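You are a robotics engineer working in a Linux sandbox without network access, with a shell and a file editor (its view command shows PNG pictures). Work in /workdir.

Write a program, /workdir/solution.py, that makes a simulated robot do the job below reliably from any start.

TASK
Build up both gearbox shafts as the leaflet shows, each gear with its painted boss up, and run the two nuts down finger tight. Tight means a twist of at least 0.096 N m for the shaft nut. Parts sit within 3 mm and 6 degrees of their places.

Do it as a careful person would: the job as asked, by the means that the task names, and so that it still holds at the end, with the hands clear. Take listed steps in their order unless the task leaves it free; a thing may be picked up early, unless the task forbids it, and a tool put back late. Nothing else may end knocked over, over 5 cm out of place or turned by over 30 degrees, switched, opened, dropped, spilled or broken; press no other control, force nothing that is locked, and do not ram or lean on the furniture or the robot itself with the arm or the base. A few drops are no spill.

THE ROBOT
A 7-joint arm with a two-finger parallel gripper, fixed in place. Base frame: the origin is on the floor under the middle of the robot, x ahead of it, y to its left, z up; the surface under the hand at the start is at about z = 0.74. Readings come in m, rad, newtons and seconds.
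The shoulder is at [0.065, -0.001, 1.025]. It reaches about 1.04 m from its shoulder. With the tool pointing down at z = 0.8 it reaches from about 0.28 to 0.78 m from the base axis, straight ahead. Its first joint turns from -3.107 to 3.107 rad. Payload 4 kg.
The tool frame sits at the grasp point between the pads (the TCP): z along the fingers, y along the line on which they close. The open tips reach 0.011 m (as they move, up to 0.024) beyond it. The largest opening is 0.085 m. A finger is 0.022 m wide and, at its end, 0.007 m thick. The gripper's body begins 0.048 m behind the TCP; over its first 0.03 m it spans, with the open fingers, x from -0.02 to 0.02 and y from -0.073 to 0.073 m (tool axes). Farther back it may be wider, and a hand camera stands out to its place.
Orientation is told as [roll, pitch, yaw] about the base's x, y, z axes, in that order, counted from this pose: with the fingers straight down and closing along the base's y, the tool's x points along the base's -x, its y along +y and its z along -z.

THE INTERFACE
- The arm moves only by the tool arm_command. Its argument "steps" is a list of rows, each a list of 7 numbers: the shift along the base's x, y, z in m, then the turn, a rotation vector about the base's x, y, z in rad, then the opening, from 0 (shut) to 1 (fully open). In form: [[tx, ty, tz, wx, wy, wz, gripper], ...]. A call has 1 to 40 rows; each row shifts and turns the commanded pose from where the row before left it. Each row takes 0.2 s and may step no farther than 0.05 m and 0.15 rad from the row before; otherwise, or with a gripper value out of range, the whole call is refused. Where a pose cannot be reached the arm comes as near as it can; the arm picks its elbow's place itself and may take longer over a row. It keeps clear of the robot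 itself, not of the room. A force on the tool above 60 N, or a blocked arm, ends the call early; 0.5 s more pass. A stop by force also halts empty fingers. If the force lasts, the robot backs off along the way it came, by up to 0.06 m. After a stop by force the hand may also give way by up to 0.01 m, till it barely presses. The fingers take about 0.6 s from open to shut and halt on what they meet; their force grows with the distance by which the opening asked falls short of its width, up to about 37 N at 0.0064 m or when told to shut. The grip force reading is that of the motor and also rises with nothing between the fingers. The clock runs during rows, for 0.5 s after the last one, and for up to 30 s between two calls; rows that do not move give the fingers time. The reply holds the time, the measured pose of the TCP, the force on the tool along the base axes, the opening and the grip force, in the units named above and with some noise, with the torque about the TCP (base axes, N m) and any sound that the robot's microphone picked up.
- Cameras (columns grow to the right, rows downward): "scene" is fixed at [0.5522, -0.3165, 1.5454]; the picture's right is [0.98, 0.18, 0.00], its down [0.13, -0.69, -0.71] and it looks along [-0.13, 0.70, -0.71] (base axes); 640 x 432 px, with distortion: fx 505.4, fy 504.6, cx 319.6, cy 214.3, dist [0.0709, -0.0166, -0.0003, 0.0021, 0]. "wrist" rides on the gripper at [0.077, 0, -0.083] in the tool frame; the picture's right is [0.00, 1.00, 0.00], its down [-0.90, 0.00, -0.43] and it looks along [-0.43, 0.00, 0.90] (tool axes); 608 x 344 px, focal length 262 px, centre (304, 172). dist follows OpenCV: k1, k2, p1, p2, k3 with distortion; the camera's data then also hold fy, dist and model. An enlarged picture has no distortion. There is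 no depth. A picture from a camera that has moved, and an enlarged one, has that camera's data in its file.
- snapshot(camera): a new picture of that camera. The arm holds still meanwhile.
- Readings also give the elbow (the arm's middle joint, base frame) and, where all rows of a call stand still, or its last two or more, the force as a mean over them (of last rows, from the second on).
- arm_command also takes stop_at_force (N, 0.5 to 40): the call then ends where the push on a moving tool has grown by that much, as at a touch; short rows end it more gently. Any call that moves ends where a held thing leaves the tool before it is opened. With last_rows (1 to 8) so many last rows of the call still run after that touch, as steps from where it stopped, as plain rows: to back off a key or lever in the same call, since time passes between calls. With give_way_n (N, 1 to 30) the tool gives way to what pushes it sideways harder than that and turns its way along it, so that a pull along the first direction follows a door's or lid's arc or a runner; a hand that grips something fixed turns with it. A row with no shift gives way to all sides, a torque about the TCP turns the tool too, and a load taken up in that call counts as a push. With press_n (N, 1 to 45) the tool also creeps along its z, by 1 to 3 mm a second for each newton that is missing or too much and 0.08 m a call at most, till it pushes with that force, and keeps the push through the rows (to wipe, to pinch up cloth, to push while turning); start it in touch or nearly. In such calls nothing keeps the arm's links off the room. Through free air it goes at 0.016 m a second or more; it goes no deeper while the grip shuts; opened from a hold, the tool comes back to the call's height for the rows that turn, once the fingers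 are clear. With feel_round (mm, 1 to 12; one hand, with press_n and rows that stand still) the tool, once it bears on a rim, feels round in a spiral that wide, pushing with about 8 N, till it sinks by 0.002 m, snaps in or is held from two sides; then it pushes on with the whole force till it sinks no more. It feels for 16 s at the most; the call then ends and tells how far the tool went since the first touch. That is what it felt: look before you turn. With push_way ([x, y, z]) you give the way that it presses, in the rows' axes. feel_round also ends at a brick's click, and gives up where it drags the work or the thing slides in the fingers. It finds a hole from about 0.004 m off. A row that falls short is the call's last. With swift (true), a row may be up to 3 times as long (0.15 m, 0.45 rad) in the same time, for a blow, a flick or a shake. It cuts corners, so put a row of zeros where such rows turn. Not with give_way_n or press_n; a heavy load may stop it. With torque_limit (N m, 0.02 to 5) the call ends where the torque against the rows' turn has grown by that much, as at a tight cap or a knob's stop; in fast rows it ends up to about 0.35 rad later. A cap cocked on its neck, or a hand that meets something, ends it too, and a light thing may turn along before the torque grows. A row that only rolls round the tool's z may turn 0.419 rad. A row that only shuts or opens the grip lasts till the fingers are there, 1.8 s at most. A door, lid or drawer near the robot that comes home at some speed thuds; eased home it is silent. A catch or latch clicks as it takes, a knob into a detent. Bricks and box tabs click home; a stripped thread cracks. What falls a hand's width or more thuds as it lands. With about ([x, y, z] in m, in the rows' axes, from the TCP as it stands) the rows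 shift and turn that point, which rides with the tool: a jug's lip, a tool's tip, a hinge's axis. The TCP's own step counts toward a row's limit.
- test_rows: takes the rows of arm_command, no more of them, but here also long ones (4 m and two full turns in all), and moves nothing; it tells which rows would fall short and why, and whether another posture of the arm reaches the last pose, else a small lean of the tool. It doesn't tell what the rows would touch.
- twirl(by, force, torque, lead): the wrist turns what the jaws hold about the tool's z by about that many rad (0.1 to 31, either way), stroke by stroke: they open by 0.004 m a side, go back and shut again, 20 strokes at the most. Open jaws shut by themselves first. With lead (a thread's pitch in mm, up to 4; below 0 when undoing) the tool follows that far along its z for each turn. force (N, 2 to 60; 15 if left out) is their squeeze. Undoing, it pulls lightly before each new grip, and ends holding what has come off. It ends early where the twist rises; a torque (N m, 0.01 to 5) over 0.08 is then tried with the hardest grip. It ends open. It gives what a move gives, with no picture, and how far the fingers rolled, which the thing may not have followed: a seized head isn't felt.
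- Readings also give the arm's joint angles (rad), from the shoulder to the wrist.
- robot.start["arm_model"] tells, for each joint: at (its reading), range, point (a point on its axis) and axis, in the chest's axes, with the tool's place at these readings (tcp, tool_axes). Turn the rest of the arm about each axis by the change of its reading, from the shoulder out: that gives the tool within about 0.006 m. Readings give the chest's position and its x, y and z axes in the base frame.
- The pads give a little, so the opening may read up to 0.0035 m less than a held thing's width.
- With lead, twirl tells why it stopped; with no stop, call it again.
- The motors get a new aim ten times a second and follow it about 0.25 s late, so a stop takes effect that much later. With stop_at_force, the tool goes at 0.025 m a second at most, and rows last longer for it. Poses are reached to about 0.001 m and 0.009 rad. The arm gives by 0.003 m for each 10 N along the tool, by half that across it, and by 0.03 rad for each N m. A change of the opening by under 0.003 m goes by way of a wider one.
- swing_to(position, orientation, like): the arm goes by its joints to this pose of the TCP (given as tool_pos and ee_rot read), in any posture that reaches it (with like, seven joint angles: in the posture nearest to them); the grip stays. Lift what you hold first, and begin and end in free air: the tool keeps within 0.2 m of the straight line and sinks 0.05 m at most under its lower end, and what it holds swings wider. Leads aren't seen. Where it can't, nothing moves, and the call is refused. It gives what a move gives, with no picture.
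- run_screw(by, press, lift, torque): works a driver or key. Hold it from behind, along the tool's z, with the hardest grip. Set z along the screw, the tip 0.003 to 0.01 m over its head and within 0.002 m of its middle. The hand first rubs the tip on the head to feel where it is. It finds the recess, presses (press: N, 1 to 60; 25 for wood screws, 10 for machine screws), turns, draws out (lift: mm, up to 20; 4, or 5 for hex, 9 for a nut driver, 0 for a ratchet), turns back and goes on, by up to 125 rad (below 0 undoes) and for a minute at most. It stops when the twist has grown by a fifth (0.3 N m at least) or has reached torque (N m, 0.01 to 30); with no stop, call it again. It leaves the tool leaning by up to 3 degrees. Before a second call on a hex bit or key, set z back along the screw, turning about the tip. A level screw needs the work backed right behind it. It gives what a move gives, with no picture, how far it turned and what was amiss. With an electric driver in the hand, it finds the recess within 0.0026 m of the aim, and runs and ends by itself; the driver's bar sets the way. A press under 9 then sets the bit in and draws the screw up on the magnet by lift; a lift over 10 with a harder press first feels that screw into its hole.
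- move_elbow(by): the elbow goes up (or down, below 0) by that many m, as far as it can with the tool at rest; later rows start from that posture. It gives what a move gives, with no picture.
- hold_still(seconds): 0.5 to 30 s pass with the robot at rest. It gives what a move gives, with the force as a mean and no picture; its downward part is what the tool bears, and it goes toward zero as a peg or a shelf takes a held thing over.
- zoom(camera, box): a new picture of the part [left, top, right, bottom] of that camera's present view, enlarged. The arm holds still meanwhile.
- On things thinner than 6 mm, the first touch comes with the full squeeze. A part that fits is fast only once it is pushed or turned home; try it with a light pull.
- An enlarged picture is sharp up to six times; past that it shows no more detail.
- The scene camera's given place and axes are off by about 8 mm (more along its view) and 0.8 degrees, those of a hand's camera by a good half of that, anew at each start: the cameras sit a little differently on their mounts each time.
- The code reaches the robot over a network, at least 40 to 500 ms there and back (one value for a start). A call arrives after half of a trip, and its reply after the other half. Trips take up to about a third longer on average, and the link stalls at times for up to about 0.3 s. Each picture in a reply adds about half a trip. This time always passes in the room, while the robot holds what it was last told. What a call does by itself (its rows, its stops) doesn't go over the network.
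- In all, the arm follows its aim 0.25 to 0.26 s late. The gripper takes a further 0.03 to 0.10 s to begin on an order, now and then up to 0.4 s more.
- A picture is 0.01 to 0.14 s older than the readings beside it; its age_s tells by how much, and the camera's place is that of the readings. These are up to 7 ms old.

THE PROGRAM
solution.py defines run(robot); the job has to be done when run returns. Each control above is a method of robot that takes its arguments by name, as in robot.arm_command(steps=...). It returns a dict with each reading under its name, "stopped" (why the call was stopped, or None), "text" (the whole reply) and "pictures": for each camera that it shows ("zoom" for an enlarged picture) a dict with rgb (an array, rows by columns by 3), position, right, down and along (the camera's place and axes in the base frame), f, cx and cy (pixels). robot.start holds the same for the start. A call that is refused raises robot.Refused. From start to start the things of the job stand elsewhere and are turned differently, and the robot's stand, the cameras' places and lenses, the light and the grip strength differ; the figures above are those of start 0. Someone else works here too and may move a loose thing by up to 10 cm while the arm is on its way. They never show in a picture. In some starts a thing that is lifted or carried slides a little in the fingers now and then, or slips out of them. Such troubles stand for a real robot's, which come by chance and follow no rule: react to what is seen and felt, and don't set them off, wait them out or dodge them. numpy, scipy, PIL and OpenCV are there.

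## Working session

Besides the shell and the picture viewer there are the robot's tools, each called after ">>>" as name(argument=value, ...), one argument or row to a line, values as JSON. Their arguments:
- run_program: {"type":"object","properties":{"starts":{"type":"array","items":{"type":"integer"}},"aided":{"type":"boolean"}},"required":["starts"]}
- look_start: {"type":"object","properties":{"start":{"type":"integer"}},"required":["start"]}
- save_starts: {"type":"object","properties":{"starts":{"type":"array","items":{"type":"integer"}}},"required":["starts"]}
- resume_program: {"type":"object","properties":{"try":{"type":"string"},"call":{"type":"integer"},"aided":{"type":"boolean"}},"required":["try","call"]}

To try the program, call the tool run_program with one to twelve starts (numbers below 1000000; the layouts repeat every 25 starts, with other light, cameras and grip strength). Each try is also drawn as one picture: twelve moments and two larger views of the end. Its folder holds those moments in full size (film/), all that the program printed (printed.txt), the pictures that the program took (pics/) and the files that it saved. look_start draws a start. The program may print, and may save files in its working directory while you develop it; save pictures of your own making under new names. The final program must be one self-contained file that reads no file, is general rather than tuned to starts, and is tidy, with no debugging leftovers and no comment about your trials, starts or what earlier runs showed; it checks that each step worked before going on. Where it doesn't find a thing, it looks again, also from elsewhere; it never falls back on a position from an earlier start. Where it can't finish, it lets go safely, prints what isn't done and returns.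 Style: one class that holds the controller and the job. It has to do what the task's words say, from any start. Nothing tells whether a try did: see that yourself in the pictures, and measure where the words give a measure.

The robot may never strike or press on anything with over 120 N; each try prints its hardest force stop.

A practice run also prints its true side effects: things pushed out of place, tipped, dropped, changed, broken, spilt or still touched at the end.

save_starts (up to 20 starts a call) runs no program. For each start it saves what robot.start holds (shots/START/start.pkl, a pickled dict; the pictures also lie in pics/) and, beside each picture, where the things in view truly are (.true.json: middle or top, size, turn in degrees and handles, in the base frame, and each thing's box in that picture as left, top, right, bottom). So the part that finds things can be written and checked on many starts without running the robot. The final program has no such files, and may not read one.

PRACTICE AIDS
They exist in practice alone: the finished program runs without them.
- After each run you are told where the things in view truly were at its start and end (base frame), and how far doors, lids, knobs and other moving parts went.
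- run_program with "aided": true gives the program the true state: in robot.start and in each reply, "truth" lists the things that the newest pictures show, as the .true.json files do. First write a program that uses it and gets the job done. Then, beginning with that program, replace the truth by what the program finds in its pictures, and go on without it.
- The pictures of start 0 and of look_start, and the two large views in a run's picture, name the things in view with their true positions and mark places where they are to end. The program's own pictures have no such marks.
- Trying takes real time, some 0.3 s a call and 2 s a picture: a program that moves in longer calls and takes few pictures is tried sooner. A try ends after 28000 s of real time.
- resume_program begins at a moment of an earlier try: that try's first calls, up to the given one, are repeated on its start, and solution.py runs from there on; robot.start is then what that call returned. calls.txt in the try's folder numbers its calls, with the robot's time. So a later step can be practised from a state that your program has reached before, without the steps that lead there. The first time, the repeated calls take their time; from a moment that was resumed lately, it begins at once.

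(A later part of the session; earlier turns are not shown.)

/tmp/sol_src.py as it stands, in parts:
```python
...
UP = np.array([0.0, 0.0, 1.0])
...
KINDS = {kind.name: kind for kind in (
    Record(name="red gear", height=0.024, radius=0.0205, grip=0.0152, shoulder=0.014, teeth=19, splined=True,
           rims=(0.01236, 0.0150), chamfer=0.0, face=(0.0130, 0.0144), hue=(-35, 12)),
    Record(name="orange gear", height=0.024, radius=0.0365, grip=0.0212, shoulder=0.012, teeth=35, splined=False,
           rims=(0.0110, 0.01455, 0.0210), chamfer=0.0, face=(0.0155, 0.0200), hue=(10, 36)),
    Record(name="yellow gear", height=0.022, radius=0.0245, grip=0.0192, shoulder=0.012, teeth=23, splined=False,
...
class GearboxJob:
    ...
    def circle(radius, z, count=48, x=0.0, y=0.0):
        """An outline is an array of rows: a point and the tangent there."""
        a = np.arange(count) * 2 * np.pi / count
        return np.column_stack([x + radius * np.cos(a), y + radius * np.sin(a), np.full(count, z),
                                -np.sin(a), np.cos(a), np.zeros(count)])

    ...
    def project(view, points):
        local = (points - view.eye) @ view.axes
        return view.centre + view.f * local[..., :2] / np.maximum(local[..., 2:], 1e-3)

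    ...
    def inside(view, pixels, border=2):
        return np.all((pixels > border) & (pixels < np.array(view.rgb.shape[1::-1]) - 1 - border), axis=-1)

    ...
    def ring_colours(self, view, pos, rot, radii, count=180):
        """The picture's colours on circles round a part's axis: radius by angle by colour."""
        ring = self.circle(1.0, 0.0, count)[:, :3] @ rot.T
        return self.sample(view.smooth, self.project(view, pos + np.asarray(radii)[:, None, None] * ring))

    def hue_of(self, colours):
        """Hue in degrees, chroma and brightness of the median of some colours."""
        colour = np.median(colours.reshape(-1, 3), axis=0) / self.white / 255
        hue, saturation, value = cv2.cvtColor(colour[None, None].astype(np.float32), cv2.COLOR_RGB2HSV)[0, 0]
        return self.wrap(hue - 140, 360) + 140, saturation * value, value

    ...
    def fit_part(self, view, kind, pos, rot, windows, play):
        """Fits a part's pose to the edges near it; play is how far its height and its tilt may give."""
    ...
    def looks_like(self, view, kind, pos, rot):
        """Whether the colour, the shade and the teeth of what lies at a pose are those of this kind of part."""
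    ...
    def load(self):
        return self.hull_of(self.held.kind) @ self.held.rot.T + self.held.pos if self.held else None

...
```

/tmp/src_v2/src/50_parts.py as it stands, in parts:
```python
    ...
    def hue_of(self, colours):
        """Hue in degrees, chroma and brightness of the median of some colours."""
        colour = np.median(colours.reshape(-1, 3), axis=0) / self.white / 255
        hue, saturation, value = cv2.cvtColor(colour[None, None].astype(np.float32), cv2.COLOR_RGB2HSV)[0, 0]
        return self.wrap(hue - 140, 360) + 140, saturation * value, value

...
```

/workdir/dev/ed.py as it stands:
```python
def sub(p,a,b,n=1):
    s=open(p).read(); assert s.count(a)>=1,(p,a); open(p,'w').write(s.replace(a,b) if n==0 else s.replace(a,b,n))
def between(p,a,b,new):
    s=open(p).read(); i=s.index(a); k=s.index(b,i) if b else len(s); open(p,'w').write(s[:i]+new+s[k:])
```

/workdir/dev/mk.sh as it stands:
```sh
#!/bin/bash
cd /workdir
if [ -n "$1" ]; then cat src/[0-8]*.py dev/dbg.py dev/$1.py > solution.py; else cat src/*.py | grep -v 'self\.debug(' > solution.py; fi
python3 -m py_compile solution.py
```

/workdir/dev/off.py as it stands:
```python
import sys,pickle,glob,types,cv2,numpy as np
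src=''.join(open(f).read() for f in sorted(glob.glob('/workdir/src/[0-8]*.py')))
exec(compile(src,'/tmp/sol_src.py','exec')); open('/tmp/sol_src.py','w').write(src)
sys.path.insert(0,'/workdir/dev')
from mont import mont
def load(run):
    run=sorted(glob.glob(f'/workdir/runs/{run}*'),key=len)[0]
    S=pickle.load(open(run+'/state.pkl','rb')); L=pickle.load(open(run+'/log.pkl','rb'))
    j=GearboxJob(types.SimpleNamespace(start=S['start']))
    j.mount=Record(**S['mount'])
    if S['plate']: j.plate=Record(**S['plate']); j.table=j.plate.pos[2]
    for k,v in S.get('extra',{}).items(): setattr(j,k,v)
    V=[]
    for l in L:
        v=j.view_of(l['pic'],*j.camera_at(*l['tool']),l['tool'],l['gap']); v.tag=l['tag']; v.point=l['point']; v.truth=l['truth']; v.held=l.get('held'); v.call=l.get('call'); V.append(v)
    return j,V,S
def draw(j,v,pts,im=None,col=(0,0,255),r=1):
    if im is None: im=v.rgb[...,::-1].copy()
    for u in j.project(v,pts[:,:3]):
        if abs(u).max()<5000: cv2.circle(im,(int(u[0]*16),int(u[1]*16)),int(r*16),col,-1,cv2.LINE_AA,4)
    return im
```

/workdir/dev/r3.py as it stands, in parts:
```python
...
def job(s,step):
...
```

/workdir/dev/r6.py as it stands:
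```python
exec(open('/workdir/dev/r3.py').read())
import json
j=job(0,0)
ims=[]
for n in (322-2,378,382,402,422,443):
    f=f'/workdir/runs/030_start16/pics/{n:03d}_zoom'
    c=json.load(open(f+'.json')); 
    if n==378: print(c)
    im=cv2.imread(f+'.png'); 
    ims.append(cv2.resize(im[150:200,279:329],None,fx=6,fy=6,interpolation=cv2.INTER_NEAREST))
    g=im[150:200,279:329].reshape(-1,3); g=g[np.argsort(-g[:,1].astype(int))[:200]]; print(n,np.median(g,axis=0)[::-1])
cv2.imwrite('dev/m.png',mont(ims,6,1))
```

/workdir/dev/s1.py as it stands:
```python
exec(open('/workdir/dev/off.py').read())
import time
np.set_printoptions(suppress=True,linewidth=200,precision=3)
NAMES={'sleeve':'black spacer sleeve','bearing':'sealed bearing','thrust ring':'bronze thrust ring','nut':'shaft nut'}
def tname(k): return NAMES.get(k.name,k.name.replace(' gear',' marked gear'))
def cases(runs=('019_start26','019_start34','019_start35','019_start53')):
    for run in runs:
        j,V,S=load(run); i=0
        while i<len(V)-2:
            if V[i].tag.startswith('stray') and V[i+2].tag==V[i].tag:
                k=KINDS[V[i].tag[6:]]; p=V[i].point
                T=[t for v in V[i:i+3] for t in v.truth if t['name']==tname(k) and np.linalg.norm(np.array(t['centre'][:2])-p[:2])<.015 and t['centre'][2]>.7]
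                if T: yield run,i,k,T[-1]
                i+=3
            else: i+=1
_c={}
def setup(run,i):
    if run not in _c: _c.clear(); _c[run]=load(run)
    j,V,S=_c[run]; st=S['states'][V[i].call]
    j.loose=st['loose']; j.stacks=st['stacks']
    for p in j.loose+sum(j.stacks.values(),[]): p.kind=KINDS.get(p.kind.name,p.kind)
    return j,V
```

View /workdir/dev/m.png

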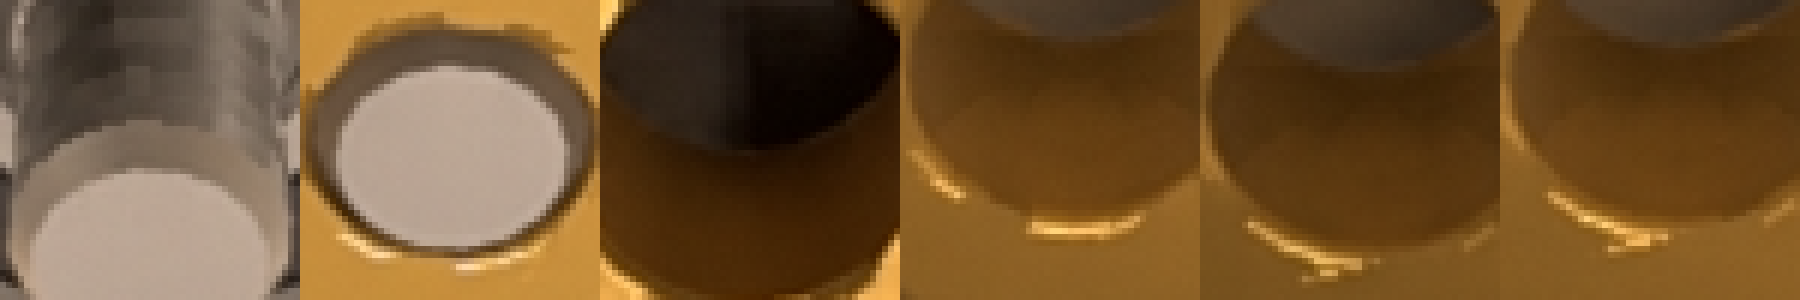

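```bash
cd /workdir && sed -i 's/(322-2,378,382,402,422,443)/(322,380,395,415,437,455)/' dev/r6.py && python3 dev/r6.py && python3 - <<'E'
import cv2,numpy as np
im=cv2.imread('/workdir/runs/030_start16/pics/281_zoom.png'); print(im[20:26,20:200].reshape(-1,3).max(0), np.percentile(im[25:50,20:120].reshape(-1,3),80,axis=0))
E
```

```text
322 [255. 255. 171.]
380 [255.  255.  204.5]
395 [255. 255. 220.]
415 [255. 255. 214.]
437 [255. 255. 215.]
455 [255. 248. 190.]
[197 217 246] [174. 200. 229.]
```

View /workdir/dev/m.png

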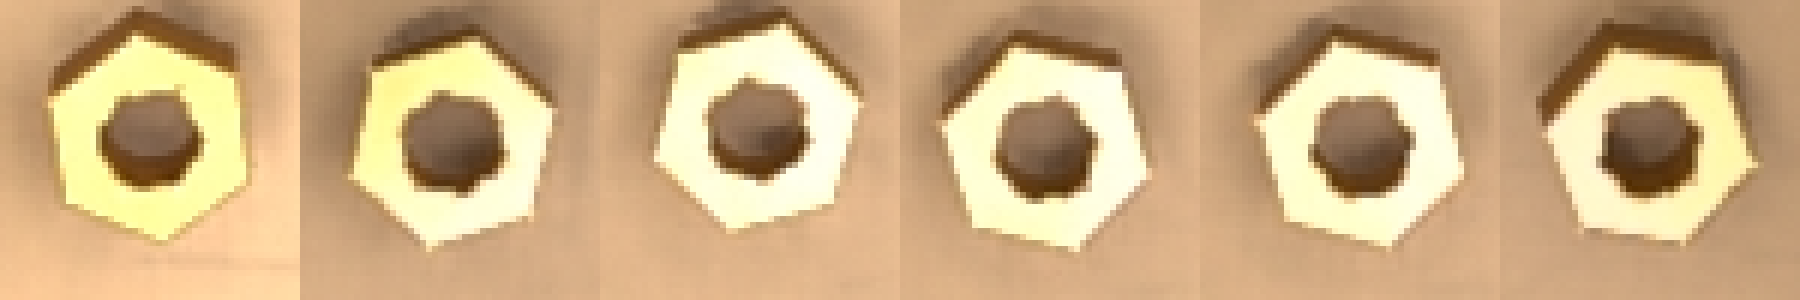

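```bash
cd /workdir && cat > dev/r7.py <<'E'
exec(open('/workdir/dev/s1.py').read())
# colour test at the true places of all loose parts in all logged views, and detection in overviews
import collections
INV={tname(k):k for k in KINDS.values()}
bad=collections.Counter(); tot=collections.Counter(); H=collections.defaultdict(list)
for run in sys.argv[1:]:
    try: j,V,S=load(run)
    except Exception as e: print(run,e); continue
    if j.leaflet is None: continue
    for i,v in enumerate(V):
        if not v.truth or v.point is None or v.held: continue
        for t in v.truth:
            k=INV.get(t['name'])
            if not k or t['tilt']>3 or abs(t['centre'][2]-.74-k.height/2)>.002: continue
            pos=np.array(t['centre'])+UP*k.height/2
            if np.linalg.norm(pos-v.point)>.03 or np.linalg.norm(v.eye-pos)<.12: continue
            if not j.inside(v,j.project(v,j.circle(k.radius,0,12)[:,:3]+pos)).all(): continue
            at,rot,fit=j.fit_part(v,k,pos,np.eye(3),(.001,.0006),(1e-5,1e-4))
            if fit<.7: continue
            c=j.ring_colours(v,at,rot,np.linspace(*k.face,3)); h=j.hue_of(c); H[k.name].append(h)
            if not j.looks_like(v,k,at,rot): print(run,i,k.name,np.round(h,2),np.median(c.reshape(-1,3),0).round(),j.white)
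for n,h in H.items():
    h=np.array(h); print(n,len(h),h.min(0),h.max(0))
E
R=$(for d in runs/0*; do [ -f $d/log.pkl ] && [ $(stat -c %s $d/log.pkl) -gt 30000000 ] && basename $d; done | tr '\n' ' '); echo $R > /tmp/R; cat /tmp/R; export OMP_NUM_THREADS=1; timeout 500 python3 dev/r7.py $R
```

```text
009_start3 011_start3 013_start25 013_start26 014_start50 014_start51 016_start28 016_start29 016_start30 016_start31 016_start32 016_start52 017_start52 018_start10 018_start11 018_start8 018_start9 019_start26 019_start34 019_start35 019_start53 020_start54 020_start55 020_start56 020_start57 024_start53 025_start29 025_start58 027_start81 027_start82 032_start39 032_start41
red gear 91 [-12.068   0.121   0.316] [2.306 0.421 0.882]
orange gear 73 [14.054  0.304  0.492] [25.256  0.626  0.984]
sleeve 146 [221.812   0.006   0.122] [265.372   0.053   0.562]
yellow gear 69 [45.969  0.257  0.358] [56.755  0.602  0.998]
green gear 72 [129.852   0.13    0.253] [144.159   0.294   0.812]
thrust ring 68 [40.11   0.159  0.291] [66.077  0.521  0.992]
blue gear 73 [223.289   0.229   0.337] [228.496   0.631   0.892]
purple gear 73 [261.013   0.152   0.267] [272.006   0.384   0.949]
bearing 132 [221.882   0.002   0.077] [283.846   0.038   0.388]
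nut 166 [39.314  0.12   0.279] [75.353  0.489  1.007]
```

```bash
cd /workdir && python3 - <<'E'
import sys; sys.path.insert(0,'dev')
from ed import *
sub('src/50_parts.py','''        """Hue in degrees, chroma and brightness of the median of some colours."""
        colour = np.median(colours.reshape(-1, 3), axis=0) / self.white / 255
''','''        """Hue in degrees, chroma and brightness of the median of some colours. Glare on brass clips red and green;
        a clipped channel counts as the brightest, whatever the light's colour."""
        raw = np.median(colours.reshape(-1, 3), axis=0) / 255
        colour = np.where(raw > 0.98, (raw / self.white).max() + np.array([0.1, 0.1, 0.0]), raw / self.white)
''')
E
export OMP_NUM_THREADS=1; timeout 500 python3 dev/r7.py $(cat /tmp/R); cat > /tmp/t.py <<'E'
exec(open('/workdir/dev/r3.py').read())
j=job(0,0)
for w in ([1.14,1,.87],[1,1,1],[.88,1,1.13]):
    j.white=np.array(w)
    print([np.round(j.hue_of(np.array([c],float)),2).tolist() for c in ([255,255,171],[255,255,220],[255,255,255],[255,248,190],[255,240,215],[249,249,215])])
E
python3 /tmp/t.py
```

```text
red gear 91 [-12.068   0.121   0.316] [2.306 0.421 0.882]
orange gear 73 [14.054  0.304  0.492] [22.87   0.626  1.032]
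sleeve 146 [221.812   0.006   0.122] [265.372   0.053   0.562]
yellow gear 69 [45.969  0.257  0.358] [49.968  0.602  1.098]
green gear 72 [129.852   0.13    0.253] [144.159   0.294   0.812]
thrust ring 68 [38.866  0.159  0.291] [66.077  0.521  1.092]
blue gear 73 [223.289   0.229   0.337] [228.496   0.631   0.892]
purple gear 73 [261.013   0.152   0.267] [272.006   0.384   0.949]
bearing 132 [221.882   0.002   0.077] [283.846   0.038   0.388]
nut 166 [37.809  0.149  0.279] [65.824  0.565  1.107]
[[60.0, 0.33000001311302185, 1.100000023841858], [60.0, 0.10999999940395355, 1.100000023841858], [60.0, 0.10000000149011612, 1.25], [32.2400016784668, 0.2199999988079071, 1.0700000524520874], [-13.109999656677246, 0.12999999523162842, 1.0700000524520874], [176.32000732421875, 0.11999999731779099, 0.9800000190734863]]
[[60.0, 0.4300000071525574, 1.100000023841858], [60.0, 0.23999999463558197, 1.100000023841858], [60.0, 0.10000000149011612, 1.100000023841858], [38.45000076293945, 0.3499999940395355, 1.100000023841858], [22.899999618530273, 0.25999999046325684, 1.100000023841858], [60.0, 0.12999999523162842, 0.9800000190734863]]
[[60.0, 0.6399999856948853, 1.2400000095367432], [60.0, 0.4699999988079071, 1.2400000095367432], [60.0, 0.10000000149011612, 1.2400000095367432], [32.56999969482422, 0.5799999833106995, 1.2400000095367432], [23.8700008392334, 0.49000000953674316, 1.2400000095367432], [38.02000045776367, 0.36000001430511475, 1.1100000143051147]]
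```

```bash
cd /workdir && python3 - <<'E'
import sys; sys.path.insert(0,'dev')
from ed import *
between('src/50_parts.py','''        """Hue in degrees, chroma''','''        hue, saturation, value =''','''        """Hue in degrees, chroma and brightness of the median of some colours. Glare on brass clips red and green;
        that counts as pale yellow, whatever the light's colour."""
        colour = np.median(colours.reshape(-1, 3), axis=0) / 255
        colour = np.minimum(colour, [1, 1, 0.9]) if colour[:2].min() > 0.96 else colour / self.white
''')
E
export OMP_NUM_THREADS=1; timeout 500 python3 dev/r7.py $(cat /tmp/R); python3 /tmp/t.py; grep -n -B12 -A14 'LET GO' runs/032_start41/trace.txt | cut -c1-220
```

```text
red gear 91 [-12.068   0.121   0.316] [2.306 0.421 0.882]
orange gear 73 [14.054  0.304  0.492] [25.256  0.626  0.984]
sleeve 146 [221.812   0.006   0.122] [265.372   0.053   0.562]
yellow gear 69 [45.969  0.257  0.358] [58.546  0.602  0.989]
green gear 72 [129.852   0.13    0.253] [144.159   0.294   0.812]
thrust ring 68 [40.11   0.159  0.291] [63.162  0.521  0.983]
blue gear 73 [223.289   0.229   0.337] [228.496   0.631   0.892]
purple gear 73 [261.013   0.152   0.267] [272.006   0.384   0.949]
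bearing 132 [221.882   0.002   0.077] [283.846   0.038   0.388]
nut 166 [39.314  0.113  0.279] [64.3    0.489  0.996]
[[60.0, 0.33000001311302185, 1.0], [60.0, 0.14000000059604645, 1.0], [60.0, 0.10000000149011612, 1.0], [53.540000915527344, 0.25, 1.0], [198.24000549316406, 0.09000000357627869, 0.9700000286102295], [60.0, 0.12999999523162842, 0.9800000190734863]]
[[60.0, 0.33000001311302185, 1.0], [60.0, 0.14000000059604645, 1.0], [60.0, 0.10000000149011612, 1.0], [53.540000915527344, 0.25, 1.0], [37.5, 0.1599999964237213, 1.0], [60.0, 0.12999999523162842, 0.9800000190734863]]
[[60.0, 0.33000001311302185, 1.0], [60.0, 0.14000000059604645, 1.0], [60.0, 0.10000000149011612, 1.0], [53.540000915527344, 0.25, 1.0], [29.989999771118164, 0.38999998569488525, 1.1399999856948853], [60.0, 0.12999999523162842, 0.9800000190734863]]
287-244 t=499.4 [bearing O] arm_command {'rows': 6, 'sum': [0.4, -0.3, 44.31, -0.0, -0.0, -0.0], 'g': np.float64(0.0526)} -> [0.5818, 0.2157, 0.9419] [0.002, 0.211, -2.88] F[-0.4, -1.2, -0.1] T[0.02, 0.01, 0.0] g0.0526 0
288-245 t=501.5 [bearing O] arm_command {'rows': 6, 'sum': [33.86, 9.92, 4.63, -0.05, 0.2, -0.01], 'g': np.float64(0.0526)} -> [0.615, 0.2259, 0.9459] [-0.003, -0.004, -2.892] F[0.4, 0.0, 0.7] T[0.0, -0.02, -0.04] g0.052
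289-246 t=None [bearing O] zoom {'camera': 'wrist', 'box': [184, 169, 424, 305]} -> None None FNone TNone gNone None pic 63
290-      # shaft bearing 0.89 0.94 [ 0.4 -0.2  0.6]
291-247 t=504.7 [nut I] arm_command {'rows': 9, 'sum': [-12.97, -149.82, 18.36, -0.0, -0.0, -0.11], 'g': np.float64(0.0526)} -> [0.6024, 0.0757, 0.965] [0.0, 0.002, -3.002] F[-0.2, -0.7, 0.0] T[-0.01, 0.04, -0.04] g0.052
292-248 t=None [nut I] zoom {'camera': 'wrist', 'box': [108, 23, 499, 244]} -> None None FNone TNone gNone None pic 64
293-249 t=508.1 [nut I] arm_command {'rows': 9, 'sum': [-12.84, -1.13, -146.8, -0.0, 0.0, 0.06], 'g': np.float64(0.038)} -> [0.5897, 0.0748, 0.8182] [0.0, -0.002, -2.941] F[0.4, 0.3, 1.0] T[0.01, 0.03, 0.0] g0.0381 0.0 
294-250 t=None [nut I] zoom {'camera': 'wrist', 'box': [207, 127, 403, 238]} -> None None FNone TNone gNone None pic 65
295-      # close nut 0.77 0.93 [-0.7 -0.   0. ] [3.344 0.    0.038]
296-251 t=509.9 [nut I] arm_command {'rows': 2, 'sum': [-0.84, 0.02, -28.03, 0.0, -0.0, 0.07], 'g': np.float64(0.038)} -> [0.5891, 0.0751, 0.7903] [0.0, 0.0, -2.874] F[-0.5, -0.3, -0.2] T[0.01, -0.01, -0.03] g0.0381 0.0 
297-252 t=511.9 [nut I] arm_command {'stop_at_force': 4, 'rows': 2, 'sum': [-0.16, -0.07, -22.06, 0.0, -0.0, 0.0], 'g': np.float64(0.038)} -> [0.5888, 0.075, 0.768] [0.0, 0.0, -2.874] F[-0.5, -0.2, -0.2] T[0.02, 0.01, 0.
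298-253 t=513.5 [nut I] arm_command {'rows': 3, 'sum': [0.0, 0.0, 0.0, 0.0, 0.0, 0.0], 'g': np.float64(0.014)} -> [0.5888, 0.0751, 0.7679] [0.0, 0.0, -2.869] F[0.06, -0.07, 0.08] T[0.0, 0.0, 0.04] g0.0145 0.1 
299:      # LET GO
300-254 t=515.2 [nut I] arm_command {'rows': 3, 'sum': [0.0, 0.0, 0.0, 0.0, 0.0, 0.0], 'g': np.float64(0.0225)} -> [0.5888, 0.0751, 0.7679] [0.0, 0.0, -2.869] F[0.07, -0.12, -0.06] T[-0.03, 0.0, -0.03] g0.0225 0.1 
301-255 t=517.4 [nut I] arm_command {'rows': 6, 'sum': [0.1, 0.16, 41.79, -0.0, 0.0, -0.0], 'g': np.float64(0.0225)} -> [0.589, 0.0752, 0.8096] [0.0, 0.002, -2.869] F[-1.1, 0.0, 0.0] T[0.0, 0.0, 0.0] g0.0225 0.0 
302-256 t=520.1 [nut I] arm_command {'rows': 9, 'sum': [12.4, 0.83, 155.11, -0.0, 0.0, -0.13], 'g': np.float64(0.0225)} -> [0.6006, 0.0758, 0.9663] [0.005, -0.002, -2.997] F[-0.1, 0.0, 0.6] T[0.01, 0.01, 0.03] g0.0225 0.
303-257 t=None [nut I] zoom {'camera': 'wrist', 'box': [108, 21, 499, 242]} -> None None FNone TNone gNone None pic 66
304-258 t=523.5 [nut I] arm_command {'rows': 9, 'sum': [44.21, 6.5, -147.26, 0.0, -0.0, 0.31], 'g': np.float64(0.038)} -> [0.6452, 0.0822, 0.8179] [0.002, 0.002, -2.689] F[-0.6, -1.7, -0.1] T[0.01, -0.02, 0.02] g0.0387 0
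305-259 t=None [nut I] zoom {'camera': 'wrist', 'box': [207, 127, 403, 238]} -> None None FNone TNone gNone None pic 67
306-      # close nut 0.67 0.97 [-0.6  0.   0. ] [3.593 0.    0.038]
307-260 t=525.5 [nut I] arm_command {'rows': 2, 'sum': [-0.58, 0.1, -27.92, 0.0, 0.0, -0.08], 'g': np.float64(0.038)} -> [0.6443, 0.082, 0.7899] [0.0, 0.002, -2.773] F[0.2, -0.4, 0.1] T[-0.01, 0.0, -0.02] g0.0387 0.0 
308-261 t=527.4 [nut I] arm_command {'stop_at_force': 4, 'rows': 2, 'sum': [0.12, 0.15, -21.92, -0.0, 0.0, 0.0], 'g': np.float64(0.038)} -> [0.6446, 0.0823, 0.7678] [0.0, 0.002, -2.773] F[-0.5, -0.9, 0.2] T[-0.02, 0.05, 
309-262 t=529.1 [nut I] arm_command {'rows': 3, 'sum': [0.0, 0.0, 0.0, 0.0, 0.0, 0.0], 'g': np.float64(0.014)} -> [0.6447, 0.0823, 0.7681] [0.0, 0.004, -2.773] F[0.1, -0.24, -0.05] T[0.04, 0.0, 0.0] g0.0239 20.2 
310-263 t=531.1 [nut I] arm_command {'rows': 6, 'sum': [0.07, -0.09, 50.09, 0.0, -0.0, 0.0], 'g': np.float64(0.014)} -> [0.6439, 0.0828, 0.8187] [0.0, 0.002, -2.773] F[0.4, 0.7, 0.0] T[0.01, 0.0, -0.05] g0.0239 19.8 
311-264 t=533.9 [nut I] arm_command {'rows': 9, 'sum': [-0.52, 0.33, 161.56, 0.0, -0.0, -0.0], 'g': np.float64(0.014)} -> [0.6439, 0.0829, 0.9798] [0.0, 0.004, -2.773] F[-0.1, 0.0, -0.8] T[0.04, 0.03, 0.01] g0.0239 19.6 
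312-265 t=539.8 [nut I] arm_command {'rows': 25, 'sum': [-156.01, 228.1, 0.02, 0.0, 0.0, 2.46], 'g': np.float64(0.014)} -> [0.4878, 0.3123, 0.9802] [-0.002, 0.002, -0.311] F[0.1, -0.1, -0.5] T[-0.02, 0.0, 0.03] g0.0239 1
313-266 t=541.9 [nut I] arm_command {'rows': 6, 'sum': [0.03, -0.48, -41.88, 0.0, 0.0, -0.0], 'g': np.float64(0.014)} -> [0.4878, 0.3112, 0.9375] [-0.002, 0.002, -0.311] F[0.4, -0.3, -0.5] T[0.02, 0.02, -0.02] g0.0239 20
```

```bash
cd /workdir && dev/mk.sh full
```

```text
(no output)
```

>>> run_program(
  starts=[212,213,214,215,216,217,200,202],
  aided=true,
)

```text
start 212: the program ran to its end; ended at 887 s after 371 calls; force stops 0; side effects: none; picture: runs/033_start212/film.png
truly, at the start (base frame, m): red marked gear middle [0.463, 0.435, 0.752], turned 148.0 degrees; black spacer sleeve middle [0.704, 0.2, 0.748], turned 138.0 degrees; yellow marked gear middle [0.608, 0.37, 0.751], turned 7.0 degrees; blue marked gear middle [0.487, 0.281, 0.751], turned -67.0 degrees; sealed bearing middle [0.433, 0.156, 0.746], turned 110.0 degrees; orange marked gear middle [0.831, -0.063, 0.752], turned -42.0 degrees; black spacer sleeve middle [0.698, -0.376, 0.748], turned 152.0 degrees; green marked gear middle [0.482, -0.034, 0.752], turned 143.0 degrees; bronze thrust ring middle [0.556, -0.171, 0.745], turned -95.0 degrees; purple marked gear middle [0.452, -0.266, 0.751], turned -90.0 degrees; sealed bearing middle [0.825, -0.316, 0.746], turned 87.0 degrees; shaft nut middle [0.7, 0.062, 0.747], turned 151.0 degrees; shaft nut middle [0.708, -0.043, 0.747], turned 109.0 degrees
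truly, at the end (base frame, m): red marked gear middle [0.615, 0.125, 0.788], turned 90.0 degrees; black spacer sleeve middle [0.616, 0.125, 0.808], turned -12.0 degrees; yellow marked gear middle [0.615, 0.125, 0.827], turned -23.0 degrees; blue marked gear middle [0.615, 0.125, 0.849], turned -91.0 degrees; sealed bearing middle [0.615, 0.125, 0.866], turned 80.0 degrees; orange marked gear middle [0.615, -0.007, 0.788], turned -47.0 degrees; green marked gear middle [0.615, -0.007, 0.828], turned 150.0 degrees; bronze thrust ring middle [0.615, -0.007, 0.845], turned -95.0 degrees; purple marked gear middle [0.615, -0.007, 0.861], turned -91.0 degrees; sealed bearing middle [0.615, -0.008, 0.878], turned 87.0 degrees; shaft nut middle [0.615, 0.125, 0.881], turned -71.0 degrees; shaft nut middle [0.615, -0.007, 0.893], turned -144.0 degrees
Setback: the orange gear is no longer where it was
Both shafts are built up and both nuts are finger tight.
clock 887.4 calls 371

start 213: the program ran to its end; ended at 874 s after 362 calls; force stops 0; side effects: none; picture: runs/033_start213/film.png
truly, at the start (base frame, m): red marked gear middle [0.481, 0.46, 0.752], turned -45.0 degrees; black spacer sleeve middle [0.306, 0.52, 0.748], turned 18.0 degrees; yellow marked gear middle [0.125, 0.433, 0.751], turned -67.0 degrees; blue marked gear middle [0.725, 0.303, 0.751], turned 1.0 degrees; sealed bearing middle [0.266, 0.263, 0.746], turned 42.0 degrees; orange marked gear middle [0.794, -0.034, 0.752], turned -94.0 degrees; black spacer sleeve middle [0.34, 0.218, 0.748], turned -30.0 degrees; green marked gear middle [0.747, 0.077, 0.752], turned -126.0 degrees; bronze thrust ring middle [0.768, -0.17, 0.745], turned -66.0 degrees; purple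 marked gear middle [0.472, 0.114, 0.751], turned -40.0 degrees; sealed bearing middle [0.686, 0.13, 0.746], turned 149.0 degrees; shaft nut middle [0.517, 0.4, 0.747], turned 16.0 degrees; shaft nut middle [0.363, 0.476, 0.747], turned -125.0 degrees
truly, at the end (base frame, m): red marked gear middle [0.488, 0.311, 0.788], turned -45.0 degrees; yellow marked gear middle [0.488, 0.311, 0.827], turned -112.0 degrees; blue marked gear middle [0.488, 0.311, 0.849], turned 14.0 degrees; sealed bearing middle [0.488, 0.311, 0.866], turned 27.0 degrees; orange marked gear middle [0.581, 0.218, 0.788], turned -80.0 degrees; black spacer sleeve middle [0.488, 0.311, 0.808], turned -45.0 degrees; green marked gear middle [0.581, 0.218, 0.828], turned -106.0 degrees; bronze thrust ring middle [0.582, 0.218, 0.845], turned -21.0 degrees; purple marked gear middle [0.582, 0.218, 0.861], turned -43.0 degrees; sealed bearing middle [0.582, 0.218, 0.878], turned 164.0 degrees; shaft nut middle [0.488, 0.311, 0.881], turned 73.0 degrees; shaft nut middle [0.581, 0.218, 0.893], turned -1.0 degrees
Setback: the orange gear is no longer where it was
Both shafts are built up and both nuts are finger tight.
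clock 874.4 calls 362

start 214: the program ran to its end; ended at 986 s after 428 calls; force stops 0; side effects: none; picture: runs/033_start214/film.png
truly, at the start (base frame, m): red marked gear middle [0.461, 0.33, 0.752], turned 47.0 degrees; black spacer sleeve middle [0.195, 0.571, 0.748], turned -92.0 degrees; yellow marked gear middle [0.21, 0.648, 0.751], turned 45.0 degrees; blue marked gear middle [0.321, 0.596, 0.751], turned 17.0 degrees; sealed bearing middle [0.615, 0.454, 0.746], turned 153.0 degrees; orange marked gear middle [0.597, 0.199, 0.752], turned 14.0 degrees; black spacer sleeve middle [0.317, 0.423, 0.748], turned -67.0 degrees; green marked gear middle [0.734, 0.115, 0.752], turned -27.0 degrees; bronze thrust ring middle [0.86, 0.39, 0.745], turned -22.0 degrees; purple marked gear middle [0.722, 0.39, 0.751], turned -75.0 degrees; sealed bearing middle [0.451, 0.231, 0.746], turned -135.0 degrees; shaft nut middle [0.535, 0.284, 0.747], turned -155.0 degrees; shaft nut middle [0.536, 0.493, 0.747], turned 117.0 degrees
truly, at the end (base frame, m): red marked gear middle [0.453, 0.488, 0.788], turned 15.0 degrees; yellow marked gear middle [0.453, 0.488, 0.827], turned 30.0 degrees; blue marked gear middle [0.453, 0.488, 0.849], turned 13.0 degrees; sealed bearing middle [0.453, 0.487, 0.866], turned -162.0 degrees; orange marked gear middle [0.546, 0.394, 0.788], turned 31.0 degrees; black spacer sleeve middle [0.453, 0.487, 0.808], turned -87.0 degrees; green marked gear middle [0.546, 0.394, 0.828], turned 14.0 degrees; bronze thrust ring middle [0.546, 0.394, 0.845], turned -33.0 degrees; purple marked gear middle [0.546, 0.395, 0.861], turned -46.0 degrees; sealed bearing middle [0.546, 0.394, 0.878], turned -120.0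 degrees; shaft nut middle [0.546, 0.394, 0.893], turned 76.0 degrees; shaft nut middle [0.453, 0.488, 0.881], turned -92.0 degrees; leaflet middle [0.513, 0.771, 0.873], turned -56.0 degrees
Setback: the sleeve is not in the fingers
Both shafts are built up and both nuts are finger tight.
clock 986.3 calls 428

start 215: the program ran to its end; ended at 946 s after 421 calls; force stops 0; side effects: none; picture: runs/033_start215/film.png
truly, at the start (base frame, m): red marked gear middle [0.451, 0.632, 0.752], turned -131.0 degrees; black spacer sleeve middle [0.272, 0.683, 0.748], turned 170.0 degrees; yellow marked gear middle [0.547, 0.62, 0.751], turned 117.0 degrees; blue marked gear middle [0.598, 0.383, 0.751], turned -22.0 degrees; sealed bearing middle [0.272, 0.328, 0.746], turned -90.0 degrees; orange marked gear middle [0.45, 0.104, 0.752], turned -24.0 degrees; black spacer sleeve middle [0.345, 0.539, 0.748], turned 75.0 degrees; green marked gear middle [0.571, 0.223, 0.752], turned 55.0 degrees; bronze thrust ring middle [0.239, 0.062, 0.745], turned 44.0 degrees; purple marked gear middle [0.702, 0.086, 0.751], turned 33.0 degrees; sealed bearing middle [0.326, 0.199, 0.746], turned -107.0 degrees; shaft nut middle [0.312, 0.633, 0.747], turned -106.0 degrees; shaft nut middle [0.363, 0.343, 0.747], turned 114.0 degrees
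truly, at the end (base frame, m): red marked gear middle [0.465, 0.475, 0.788], turned -150.0 degrees; yellow marked gear middle [0.465, 0.475, 0.827], turned 119.0 degrees; blue marked gear middle [0.465, 0.475, 0.849], turned -31.0 degrees; sealed bearing middle [0.465, 0.476, 0.866], turned -91.0 degrees; orange marked gear middle [0.465, 0.343, 0.788], turned 4.0 degrees; green marked gear middle [0.465, 0.343, 0.828], turned 89.0 degrees; purple marked gear middle [0.465, 0.343, 0.861], turned 29.0 degrees; sealed bearing middle [0.465, 0.343, 0.878], turned -107.0 degrees; shaft nut middle [0.465, 0.343, 0.893], turned 14.0 degrees; shaft nut middle [0.465, 0.475, 0.881], turned 145.0 degrees; leaflet middle [0.784, 0.581, 0.873], turned -84.0 degrees
Setback: the sleeve is not in the fingers
Both shafts are built up and both nuts are finger tight.
clock 946.2 calls 421

start 216: the program ran to its end; ended at 1061 s after 415 calls; force stops 0; side effects: none; picture: runs/033_start216/film.png
truly, at the start (base frame, m): red marked gear middle [0.369, 0.586, 0.752], turned -28.0 degrees; black spacer sleeve middle [0.542, 0.422, 0.748], turned -33.0 degrees; yellow marked gear middle [0.303, 0.422, 0.751], turned -123.0 degrees; blue marked gear middle [0.216, 0.546, 0.751], turned -58.0 degrees; sealed bearing middle [0.59, 0.38, 0.746], turned 106.0 degrees; orange marked gear middle [0.685, 0.289, 0.752], turned -136.0 degrees; black spacer sleeve middle [0.442, 0.189, 0.748], turned 96.0 degrees; green marked gear middle [0.731, 0.094, 0.752], turned 140.0 degrees; bronze thrust ring middle [0.755, -0.165, 0.745], turned 147.0 degrees; purple marked gear middle [0.672, -0.018, 0.751], turned -20.0 degrees; sealed bearing middle [0.797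, -0.089, 0.746], turned -64.0 degrees; shaft nut middle [0.589, 0.075, 0.747], turned -135.0 degrees; shaft nut middle [0.761, 0.18, 0.747], turned 32.0 degrees
truly, at the end (base frame, m): red marked gear middle [0.488, 0.311, 0.788], turned -105.0 degrees; black spacer sleeve middle [0.488, 0.311, 0.808], turned -43.0 degrees; yellow marked gear middle [0.488, 0.311, 0.827], turned -138.0 degrees; blue marked gear middle [0.488, 0.311, 0.849], turned -104.0 degrees; sealed bearing middle [0.488, 0.311, 0.866], turned 121.0 degrees; orange marked gear middle [0.581, 0.218, 0.788], turned -150.0 degrees; green marked gear middle [0.582, 0.218, 0.828], turned 136.0 degrees; purple marked gear middle [0.582, 0.218, 0.861], turned 16.0 degrees; sealed bearing middle [0.581, 0.218, 0.878], turned -52.0 degrees; shaft nut middle [0.488, 0.311, 0.881], turned 13.0 degrees; shaft nut middle [0.581, 0.218, 0.893], turned 179.0 degrees; leaflet middle [0.57, 0.624, 0.873], turned -41.0 degrees
Setback: the red gear is not in the fingers
Setback: the green gear is not in the fingers
Both shafts are built up and both nuts are finger tight.
clock 1061.1 calls 415

start 217: the program ran to its end; ended at 886 s after 372 calls; force stops 0; side effects: none; picture: runs/033_start217/film.png
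truly, at the start (base frame, m): red marked gear middle [0.223, 0.383, 0.752], turned 173.0 degrees; black spacer sleeve middle [0.342, 0.53, 0.748], turned -49.0 degrees; yellow marked gear middle [0.422, 0.441, 0.751], turned 142.0 degrees; blue marked gear middle [0.616, 0.389, 0.751], turned 96.0 degrees; sealed bearing middle [0.458, 0.215, 0.746], turned 43.0 degrees; orange marked gear middle [0.736, 0.367, 0.752], turned 135.0 degrees; black spacer sleeve middle [0.681, 0.226, 0.748], turned 144.0 degrees; green marked gear middle [0.75, 0.095, 0.752], turned -86.0 degrees; bronze thrust ring middle [0.525, 0.152, 0.745], turned -69.0 degrees; purple marked gear middle [0.856, 0.058, 0.751], turned -85.0 degrees; sealed bearing middle [0.884, 0.189, 0.746], turned 137.0 degrees; shaft nut middle [0.405, 0.302, 0.747], turned 140.0 degrees; shaft nut middle [0.316, 0.41, 0.747], turned -69.0 degrees
truly, at the end (base frame, m): red marked gear middle [0.488, 0.382, 0.788], turned 135.0 degrees; black spacer sleeve middle [0.488, 0.382, 0.808], turned -59.0 degrees; yellow marked gear middle [0.488, 0.382, 0.827], turned 38.0 degrees; blue marked gear middle [0.488, 0.382, 0.849], turned 134.0 degrees; sealed bearing middle [0.488, 0.382, 0.866], turned 58.0 degrees; orange marked gear middle [0.581, 0.289, 0.788], turned 120.0 degrees; green marked gear middle [0.581, 0.288, 0.828], turned -46.0 degrees; bronze thrust ring middle [0.582, 0.289, 0.845], turned -54.0 degrees; purple marked gear middle [0.581, 0.289, 0.861], turned -44.0 degrees; sealed bearing middle [0.581, 0.289, 0.878], turned 152.0 degrees; shaft nut middle [0.488, 0.382, 0.881], turned -42.0 degrees; shaft nut middle [0.581, 0.288, 0.893], turned 5.0 degrees
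Both shafts are built up and both nuts are finger tight.
clock 886.4 calls 372

start 200: the program ran to its end; ended at 1061 s after 383 calls; force stops 0; side effects: none; picture: runs/033_start200/film.png
truly, at the start (base frame, m): red marked gear middle [0.163, 0.606, 0.752], turned 116.0 degrees; black spacer sleeve middle [0.271, 0.461, 0.748], turned 101.0 degrees; yellow marked gear middle [0.337, 0.554, 0.751], turned 35.0 degrees; blue marked gear middle [0.212, 0.416, 0.751], turned 55.0 degrees; sealed bearing middle [0.248, 0.309, 0.746], turned 59.0 degrees; orange marked gear middle [0.448, 0.204, 0.752], turned 50.0 degrees; black spacer sleeve middle [0.67, 0.136, 0.748], turned -1.0 degrees; green marked gear middle [0.756, 0.432, 0.752], turned 18.0 degrees; bronze thrust ring middle [0.474, 0.44, 0.745], turned 33.0 degrees; purple marked gear middle [0.798, 0.272, 0.751], turned 28.0 degrees; sealed bearing middle [0.62, 0.22, 0.746], turned -89.0 degrees; shaft nut middle [0.067, 0.499, 0.747], turned 40.0 degrees; shaft nut middle [0.406, 0.504, 0.747], turned 132.0 degrees
truly, at the end (base frame, m): red marked gear middle [0.382, 0.417, 0.788], turned 75.0 degrees; black spacer sleeve middle [0.382, 0.417, 0.808], turned 90.0 degrees; yellow marked gear middle [0.382, 0.417, 0.827], turned 24.0 degrees; blue marked gear middle [0.382, 0.417, 0.849], turned 16.0 degrees; sealed bearing middle [0.382, 0.418, 0.866], turned 44.0 degrees; orange marked gear middle [0.476, 0.324, 0.788], turned 60.0 degrees; green marked gear middle [0.475, 0.324, 0.828], turned 15.0 degrees; bronze thrust ring middle [0.475, 0.324, 0.845], turned 15.0 degrees; purple marked gear middle [0.476, 0.324, 0.861], turned 76.0 degrees; sealed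 bearing middle [0.476, 0.324, 0.878], turned -75.0 degrees; shaft nut middle [0.475, 0.324, 0.893], turned 134.0 degrees; shaft nut middle [0.382, 0.417, 0.881], turned 89.0 degrees
Setback: the orange gear is not in the fingers
Both shafts are built up and both nuts are finger tight.
clock 1061.1 calls 383

start 202: the program ran to its end; ended at 1038 s after 383 calls; force stops 0; side effects: none; picture: runs/033_start202/film.png
truly, at the start (base frame, m): red marked gear middle [0.387, 0.241, 0.752], turned 132.0 degrees; black spacer sleeve middle [0.406, 0.413, 0.748], turned 169.0 degrees; yellow marked gear middle [0.568, 0.658, 0.751], turned -82.0 degrees; blue marked gear middle [0.445, 0.557, 0.751], turned 58.0 degrees; sealed bearing middle [0.652, 0.416, 0.746], turned -105.0 degrees; orange marked gear middle [0.607, -0.026, 0.752], turned -67.0 degrees; black spacer sleeve middle [0.748, -0.013, 0.748], turned 151.0 degrees; green marked gear middle [0.396, -0.101, 0.752], turned 58.0 degrees; bronze thrust ring middle [0.468, 0.239, 0.745], turned 30.0 degrees; purple marked gear middle [0.685, 0.277, 0.751], turned 82.0 degrees; sealed bearing middle [0.425, -0.009, 0.746], turned -145.0 degrees; shaft nut middle [0.383, 0.099, 0.747], turned 142.0 degrees; shaft nut middle [0.523, 0.49, 0.747], turned -72.0 degrees
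truly, at the end (base frame, m): red marked gear middle [0.565, 0.375, 0.788], turned 150.0 degrees; black spacer sleeve middle [0.565, 0.375, 0.808], turned 170.0 degrees; yellow marked gear middle [0.565, 0.375, 0.827], turned -99.0 degrees; blue marked gear middle [0.565, 0.375, 0.849], turned 29.0 degrees; sealed bearing middle [0.565, 0.375, 0.866], turned -45.0 degrees; orange marked gear middle [0.565, 0.243, 0.788], turned -39.0 degrees; green marked gear middle [0.565, 0.243, 0.828], turned 90.0 degrees; bronze thrust ring middle [0.565, 0.243, 0.845], turned -1.0 degrees; purple marked gear middle [0.565, 0.243, 0.861], turned 91.0 degrees; sealed bearing middle [0.565, 0.243, 0.878], turned -114.0 degrees; shaft nut middle [0.565, 0.243, 0.893], turned -118.0 degrees; shaft nut middle [0.565, 0.375, 0.881], turned 72.0 degrees
Setback: the yellow gear is not in the fingers
Both shafts are built up and both nuts are finger tight.
clock 1037.3 calls 383
```

```bash
cd /workdir; for d in runs/033_*; do echo == $d; grep -h -E '# (odd|pose|grip|put down|STRAIGHTEN|LET GO)' $d/trace.txt | cut -c7-110 | tr '\n' ';'; echo; python3 - $d <<'E'
import sys,re
L=open(sys.argv[1]+'/trace.txt').read().splitlines()
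def col(tag):
    out=[]
    for l in L:
        m=re.match(r'\s+# %s (\D+) (\S+) (\S+) '%tag,l)
        if m: out.append((round(float(m[2])+float(m[3]),2) if tag!='held' else float(m[3]),m[1]))
    return sorted(out)[:5]
print(' close',col('close')[:3]); print(' held',col('held')[:3]); print(' shaft',col('shaft'))
print(' feel',sum('feel_round' in l for l in L),'ease',sum("'press_n': 3" in l for l in L),'tight',sum('# twirl' in l and 'torque asked' in l for l in L),'twirls',sum('# twirl' in l for l in L))
E
done
```

```text
== runs/033_start200
# LET GO;
 close [(1.5, 'red gear'), (1.5, 'sleeve'), (1.53, 'sleeve')]
 held [(0.89, 'sleeve'), (0.93, 'orange gear'), (0.93, 'thrust ring')]
 shaft [(0.39, 'orange gear'), (0.45, 'orange gear'), (1.6, 'sleeve'), (1.66, 'nut'), (1.7, 'thrust ring')]
 feel 0 ease 0 tight 2 twirls 6
== runs/033_start202
# LET GO;
 close [(1.46, 'sleeve'), (1.5, 'nut'), (1.5, 'sleeve')]
 held [(0.88, 'sleeve'), (0.89, 'sleeve'), (0.92, 'green gear')]
 shaft [(1.56, 'sleeve'), (1.56, 'thrust ring'), (1.65, 'bearing'), (1.65, 'sleeve'), (1.67, 'bearing')]
 feel 0 ease 0 tight 2 twirls 6
== runs/033_start212
# LET GO;
 close [(0.17, 'orange gear'), (1.52, 'sleeve'), (1.59, 'nut')]
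 held [(0.93, 'red gear'), (0.96, 'green gear'), (0.96, 'thrust ring')]
 shaft [(1.57, 'sleeve'), (1.73, 'thrust ring'), (1.75, 'sleeve'), (1.8, 'bearing'), (1.81, 'nut')]
 feel 0 ease 0 tight 2 twirls 6
== runs/033_start213
# LET GO;
 close [(0.28, 'orange gear'), (1.38, 'sleeve'), (1.43, 'red gear')]
 held [(0.87, 'sleeve'), (0.87, 'sleeve'), (0.94, 'red gear')]
 shaft [(1.56, 'sleeve'), (1.66, 'thrust ring'), (1.78, 'sleeve'), (1.79, 'nut'), (1.8, 'bearing')]
 feel 0 ease 0 tight 2 twirls 6
== runs/033_start214
# grip 0.002 0.02 lean 0.2 slant 0.2;# put down [-0.18  0.04  0.  ] lean 0.2 tilt 0.01;# LET GO;# odd sleeve 1.42 [-0.195 -0.085  0.   ];# pose sleeve 0.46 [0.3082 0.5191 0.7544] [-0.19  -0.08   0.015] tilt 89.0;# grip 0.002 -0.08 lean 1.0 slant 0.55;# put down [-0.2  -0.08  0.  ] lean 0.1 tilt 0.45;
 close [(1.54, 'sleeve'), (1.57, 'nut'), (1.59, 'nut')]
 held [(0.91, 'thrust ring'), (0.94, 'green gear'), (0.95, 'orange gear')]
 shaft [(0.8, 'sleeve'), (0.84, 'sleeve'), (1.55, 'sleeve'), (1.59, 'thrust ring'), (1.73, 'nut')]
 feel 0 ease 0 tight 2 twirls 6
== runs/033_start215
# LET GO;# odd sleeve 1.03 [-0.083 -0.048  0.   ];# pose sleeve 0.46 [0.428  0.4968 0.7608] [-0.088 -0.037  0.021] tilt 2.0;# grip 0.002 -0.09 lean 0.3 slant 0.26;# put down [-0.08 -0.12  0.  ] lean 0.26 tilt 0.0;
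 close [(1.5, 'sleeve'), (1.51, 'nut'), (1.51, 'sleeve')]
 held [(0.94, 'sleeve'), (0.95, 'red gear'), (0.97, 'bearing')]
 shaft [(0.82, 'sleeve'), (0.89, 'sleeve'), (1.57, 'sleeve'), (1.62, 'thrust ring'), (1.63, 'nut')]
 feel 0 ease 0 tight 2 twirls 6
== runs/033_start216
# LET GO;# LET GO;# put down [0.2  0.08 0.  ] lean 0.11 tilt 0.0;
 close [(1.48, 'nut'), (1.52, 'sleeve'), (1.54, 'sleeve')]
 held [(0.88, 'yellow gear'), (0.89, 'sleeve'), (0.93, 'blue gear')]
 shaft [(0.23, 'green gear'), (0.44, 'green gear'), (0.47, 'red gear'), (0.51, 'red gear'), (1.58, 'sleeve')]
 feel 0 ease 0 tight 2 twirls 6
== runs/033_start217

 close [(1.53, 'nut'), (1.56, 'sleeve'), (1.58, 'bearing')]
 held [(0.87, 'sleeve'), (0.93, 'purple gear'), (0.94, 'green gear')]
 shaft [(1.6, 'sleeve'), (1.7, 'sleeve'), (1.74, 'thrust ring'), (1.78, 'nut'), (1.78, 'nut')]
 feel 0 ease 0 tight 2 twirls 6
```

```bash
cd /workdir && dev/mk.sh && awk 'length>120' solution.py; grep -n -i -E 'debug|open\(|pickle|truth|start [0-9]' solution.py; wc -l solution.py; cp solution.py /tmp/clean_v3.py; python3 -m pyflakes solution.py 2>&1 | head; diff /tmp/clean_v2.py solution.py
```

```text
1395 solution.py
python3.13: No module named pyflakes
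2a3
> from contextlib import suppress
569,570c570,573
<         """Hue in degrees, chroma and brightness of the median of some colours."""
<         colour = np.median(colours.reshape(-1, 3), axis=0) / self.white / 255
---
>         """Hue in degrees, chroma and brightness of the median of some colours. Glare on brass clips red and green;
>         that counts as pale yellow, whatever the light's colour."""
>         colour = np.median(colours.reshape(-1, 3), axis=0) / 255
>         colour = np.minimum(colour, [1, 1, 0.9]) if colour[:2].min() > 0.96 else colour / self.white
768,769c771,773
<         wanted = min(0.015, *(self.clearance(*pose, gap, posts, load) - 0.001 for pose in (start, end)))
<         for level in self.table + np.arange(0.0, 0.42, 0.04):
---
>         room = min(self.clearance(*pose, gap, posts, load) for pose in (start, end)) - 0.001
>         levels = self.table + np.arange(0.0, 0.42, 0.04)
>         for wanted, level in (*product([0.015], levels), *product((0.005, 0.001), levels[6:])):
773c777
<             if all(self.clearance(*pose, gap, posts, load) > wanted for pose in way):
---
>             if all(self.clearance(*pose, gap, posts, load) > min(wanted, room) for pose in way):
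840c844
<         """The most upright grip on a part that is in reach and has room: yaw, lean and the opening before it."""
---
>         """The most upright grip on a part that is in reach and has room, if any: yaw, lean and opening."""
857,858d860
<         if best[1] is None:
<             raise Setback(f"the {part.kind.name} cannot be reached")
881,882c883,886
<         kind = part.kind
<         yaw, lean, self.gap = self.plan_grip(part)
---
>         kind, grip = part.kind, self.plan_grip(part)
>         if grip is None:
>             raise Setback(f"the {kind.name} cannot be reached")
>         yaw, lean, self.gap = grip
909c913
<         A nut has to sit square in the hand, so a far one is first set down nearer."""
---
>         One that is hemmed in is first moved; so is a far nut, as a nut has to sit square in the hand."""
916a921,923
>         elif self.plan_grip(part) is None:
>             self.right(part)
>             part = self.locate(kind, self.pos)
963c970,971
<                  if max(abs(x) - PLATE_HALF[0], abs(y) - PLATE_HALF[1]) > room]
---
>                  if max(abs(x) - PLATE_HALF[0], abs(y) - PLATE_HALF[1]) > room
>                  and min(np.hypot(x - at, y) for at in SHAFT_X.values()) > 0.115]
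1138a1147
>         self.forget(part)
1331a1341,1348
>     def make_room(self):
>         """Moves the parts for the last steps away from where the growing stacks would hem them in."""
>         for part, shaft in product(self.loose, SHAFT_X):
>             if part.kind.name in dict(STEPS[-4:]) and np.linalg.norm((part.pos - self.on_shaft(shaft, 0))[:2]) < 0.085:
>                 self.right(self.locate(part.kind, part.pos))
>                 return False
>         return True
> 
1358a1376,1377
>             with suppress(Setback):
>                 self.persist(self.make_room, 4)
```

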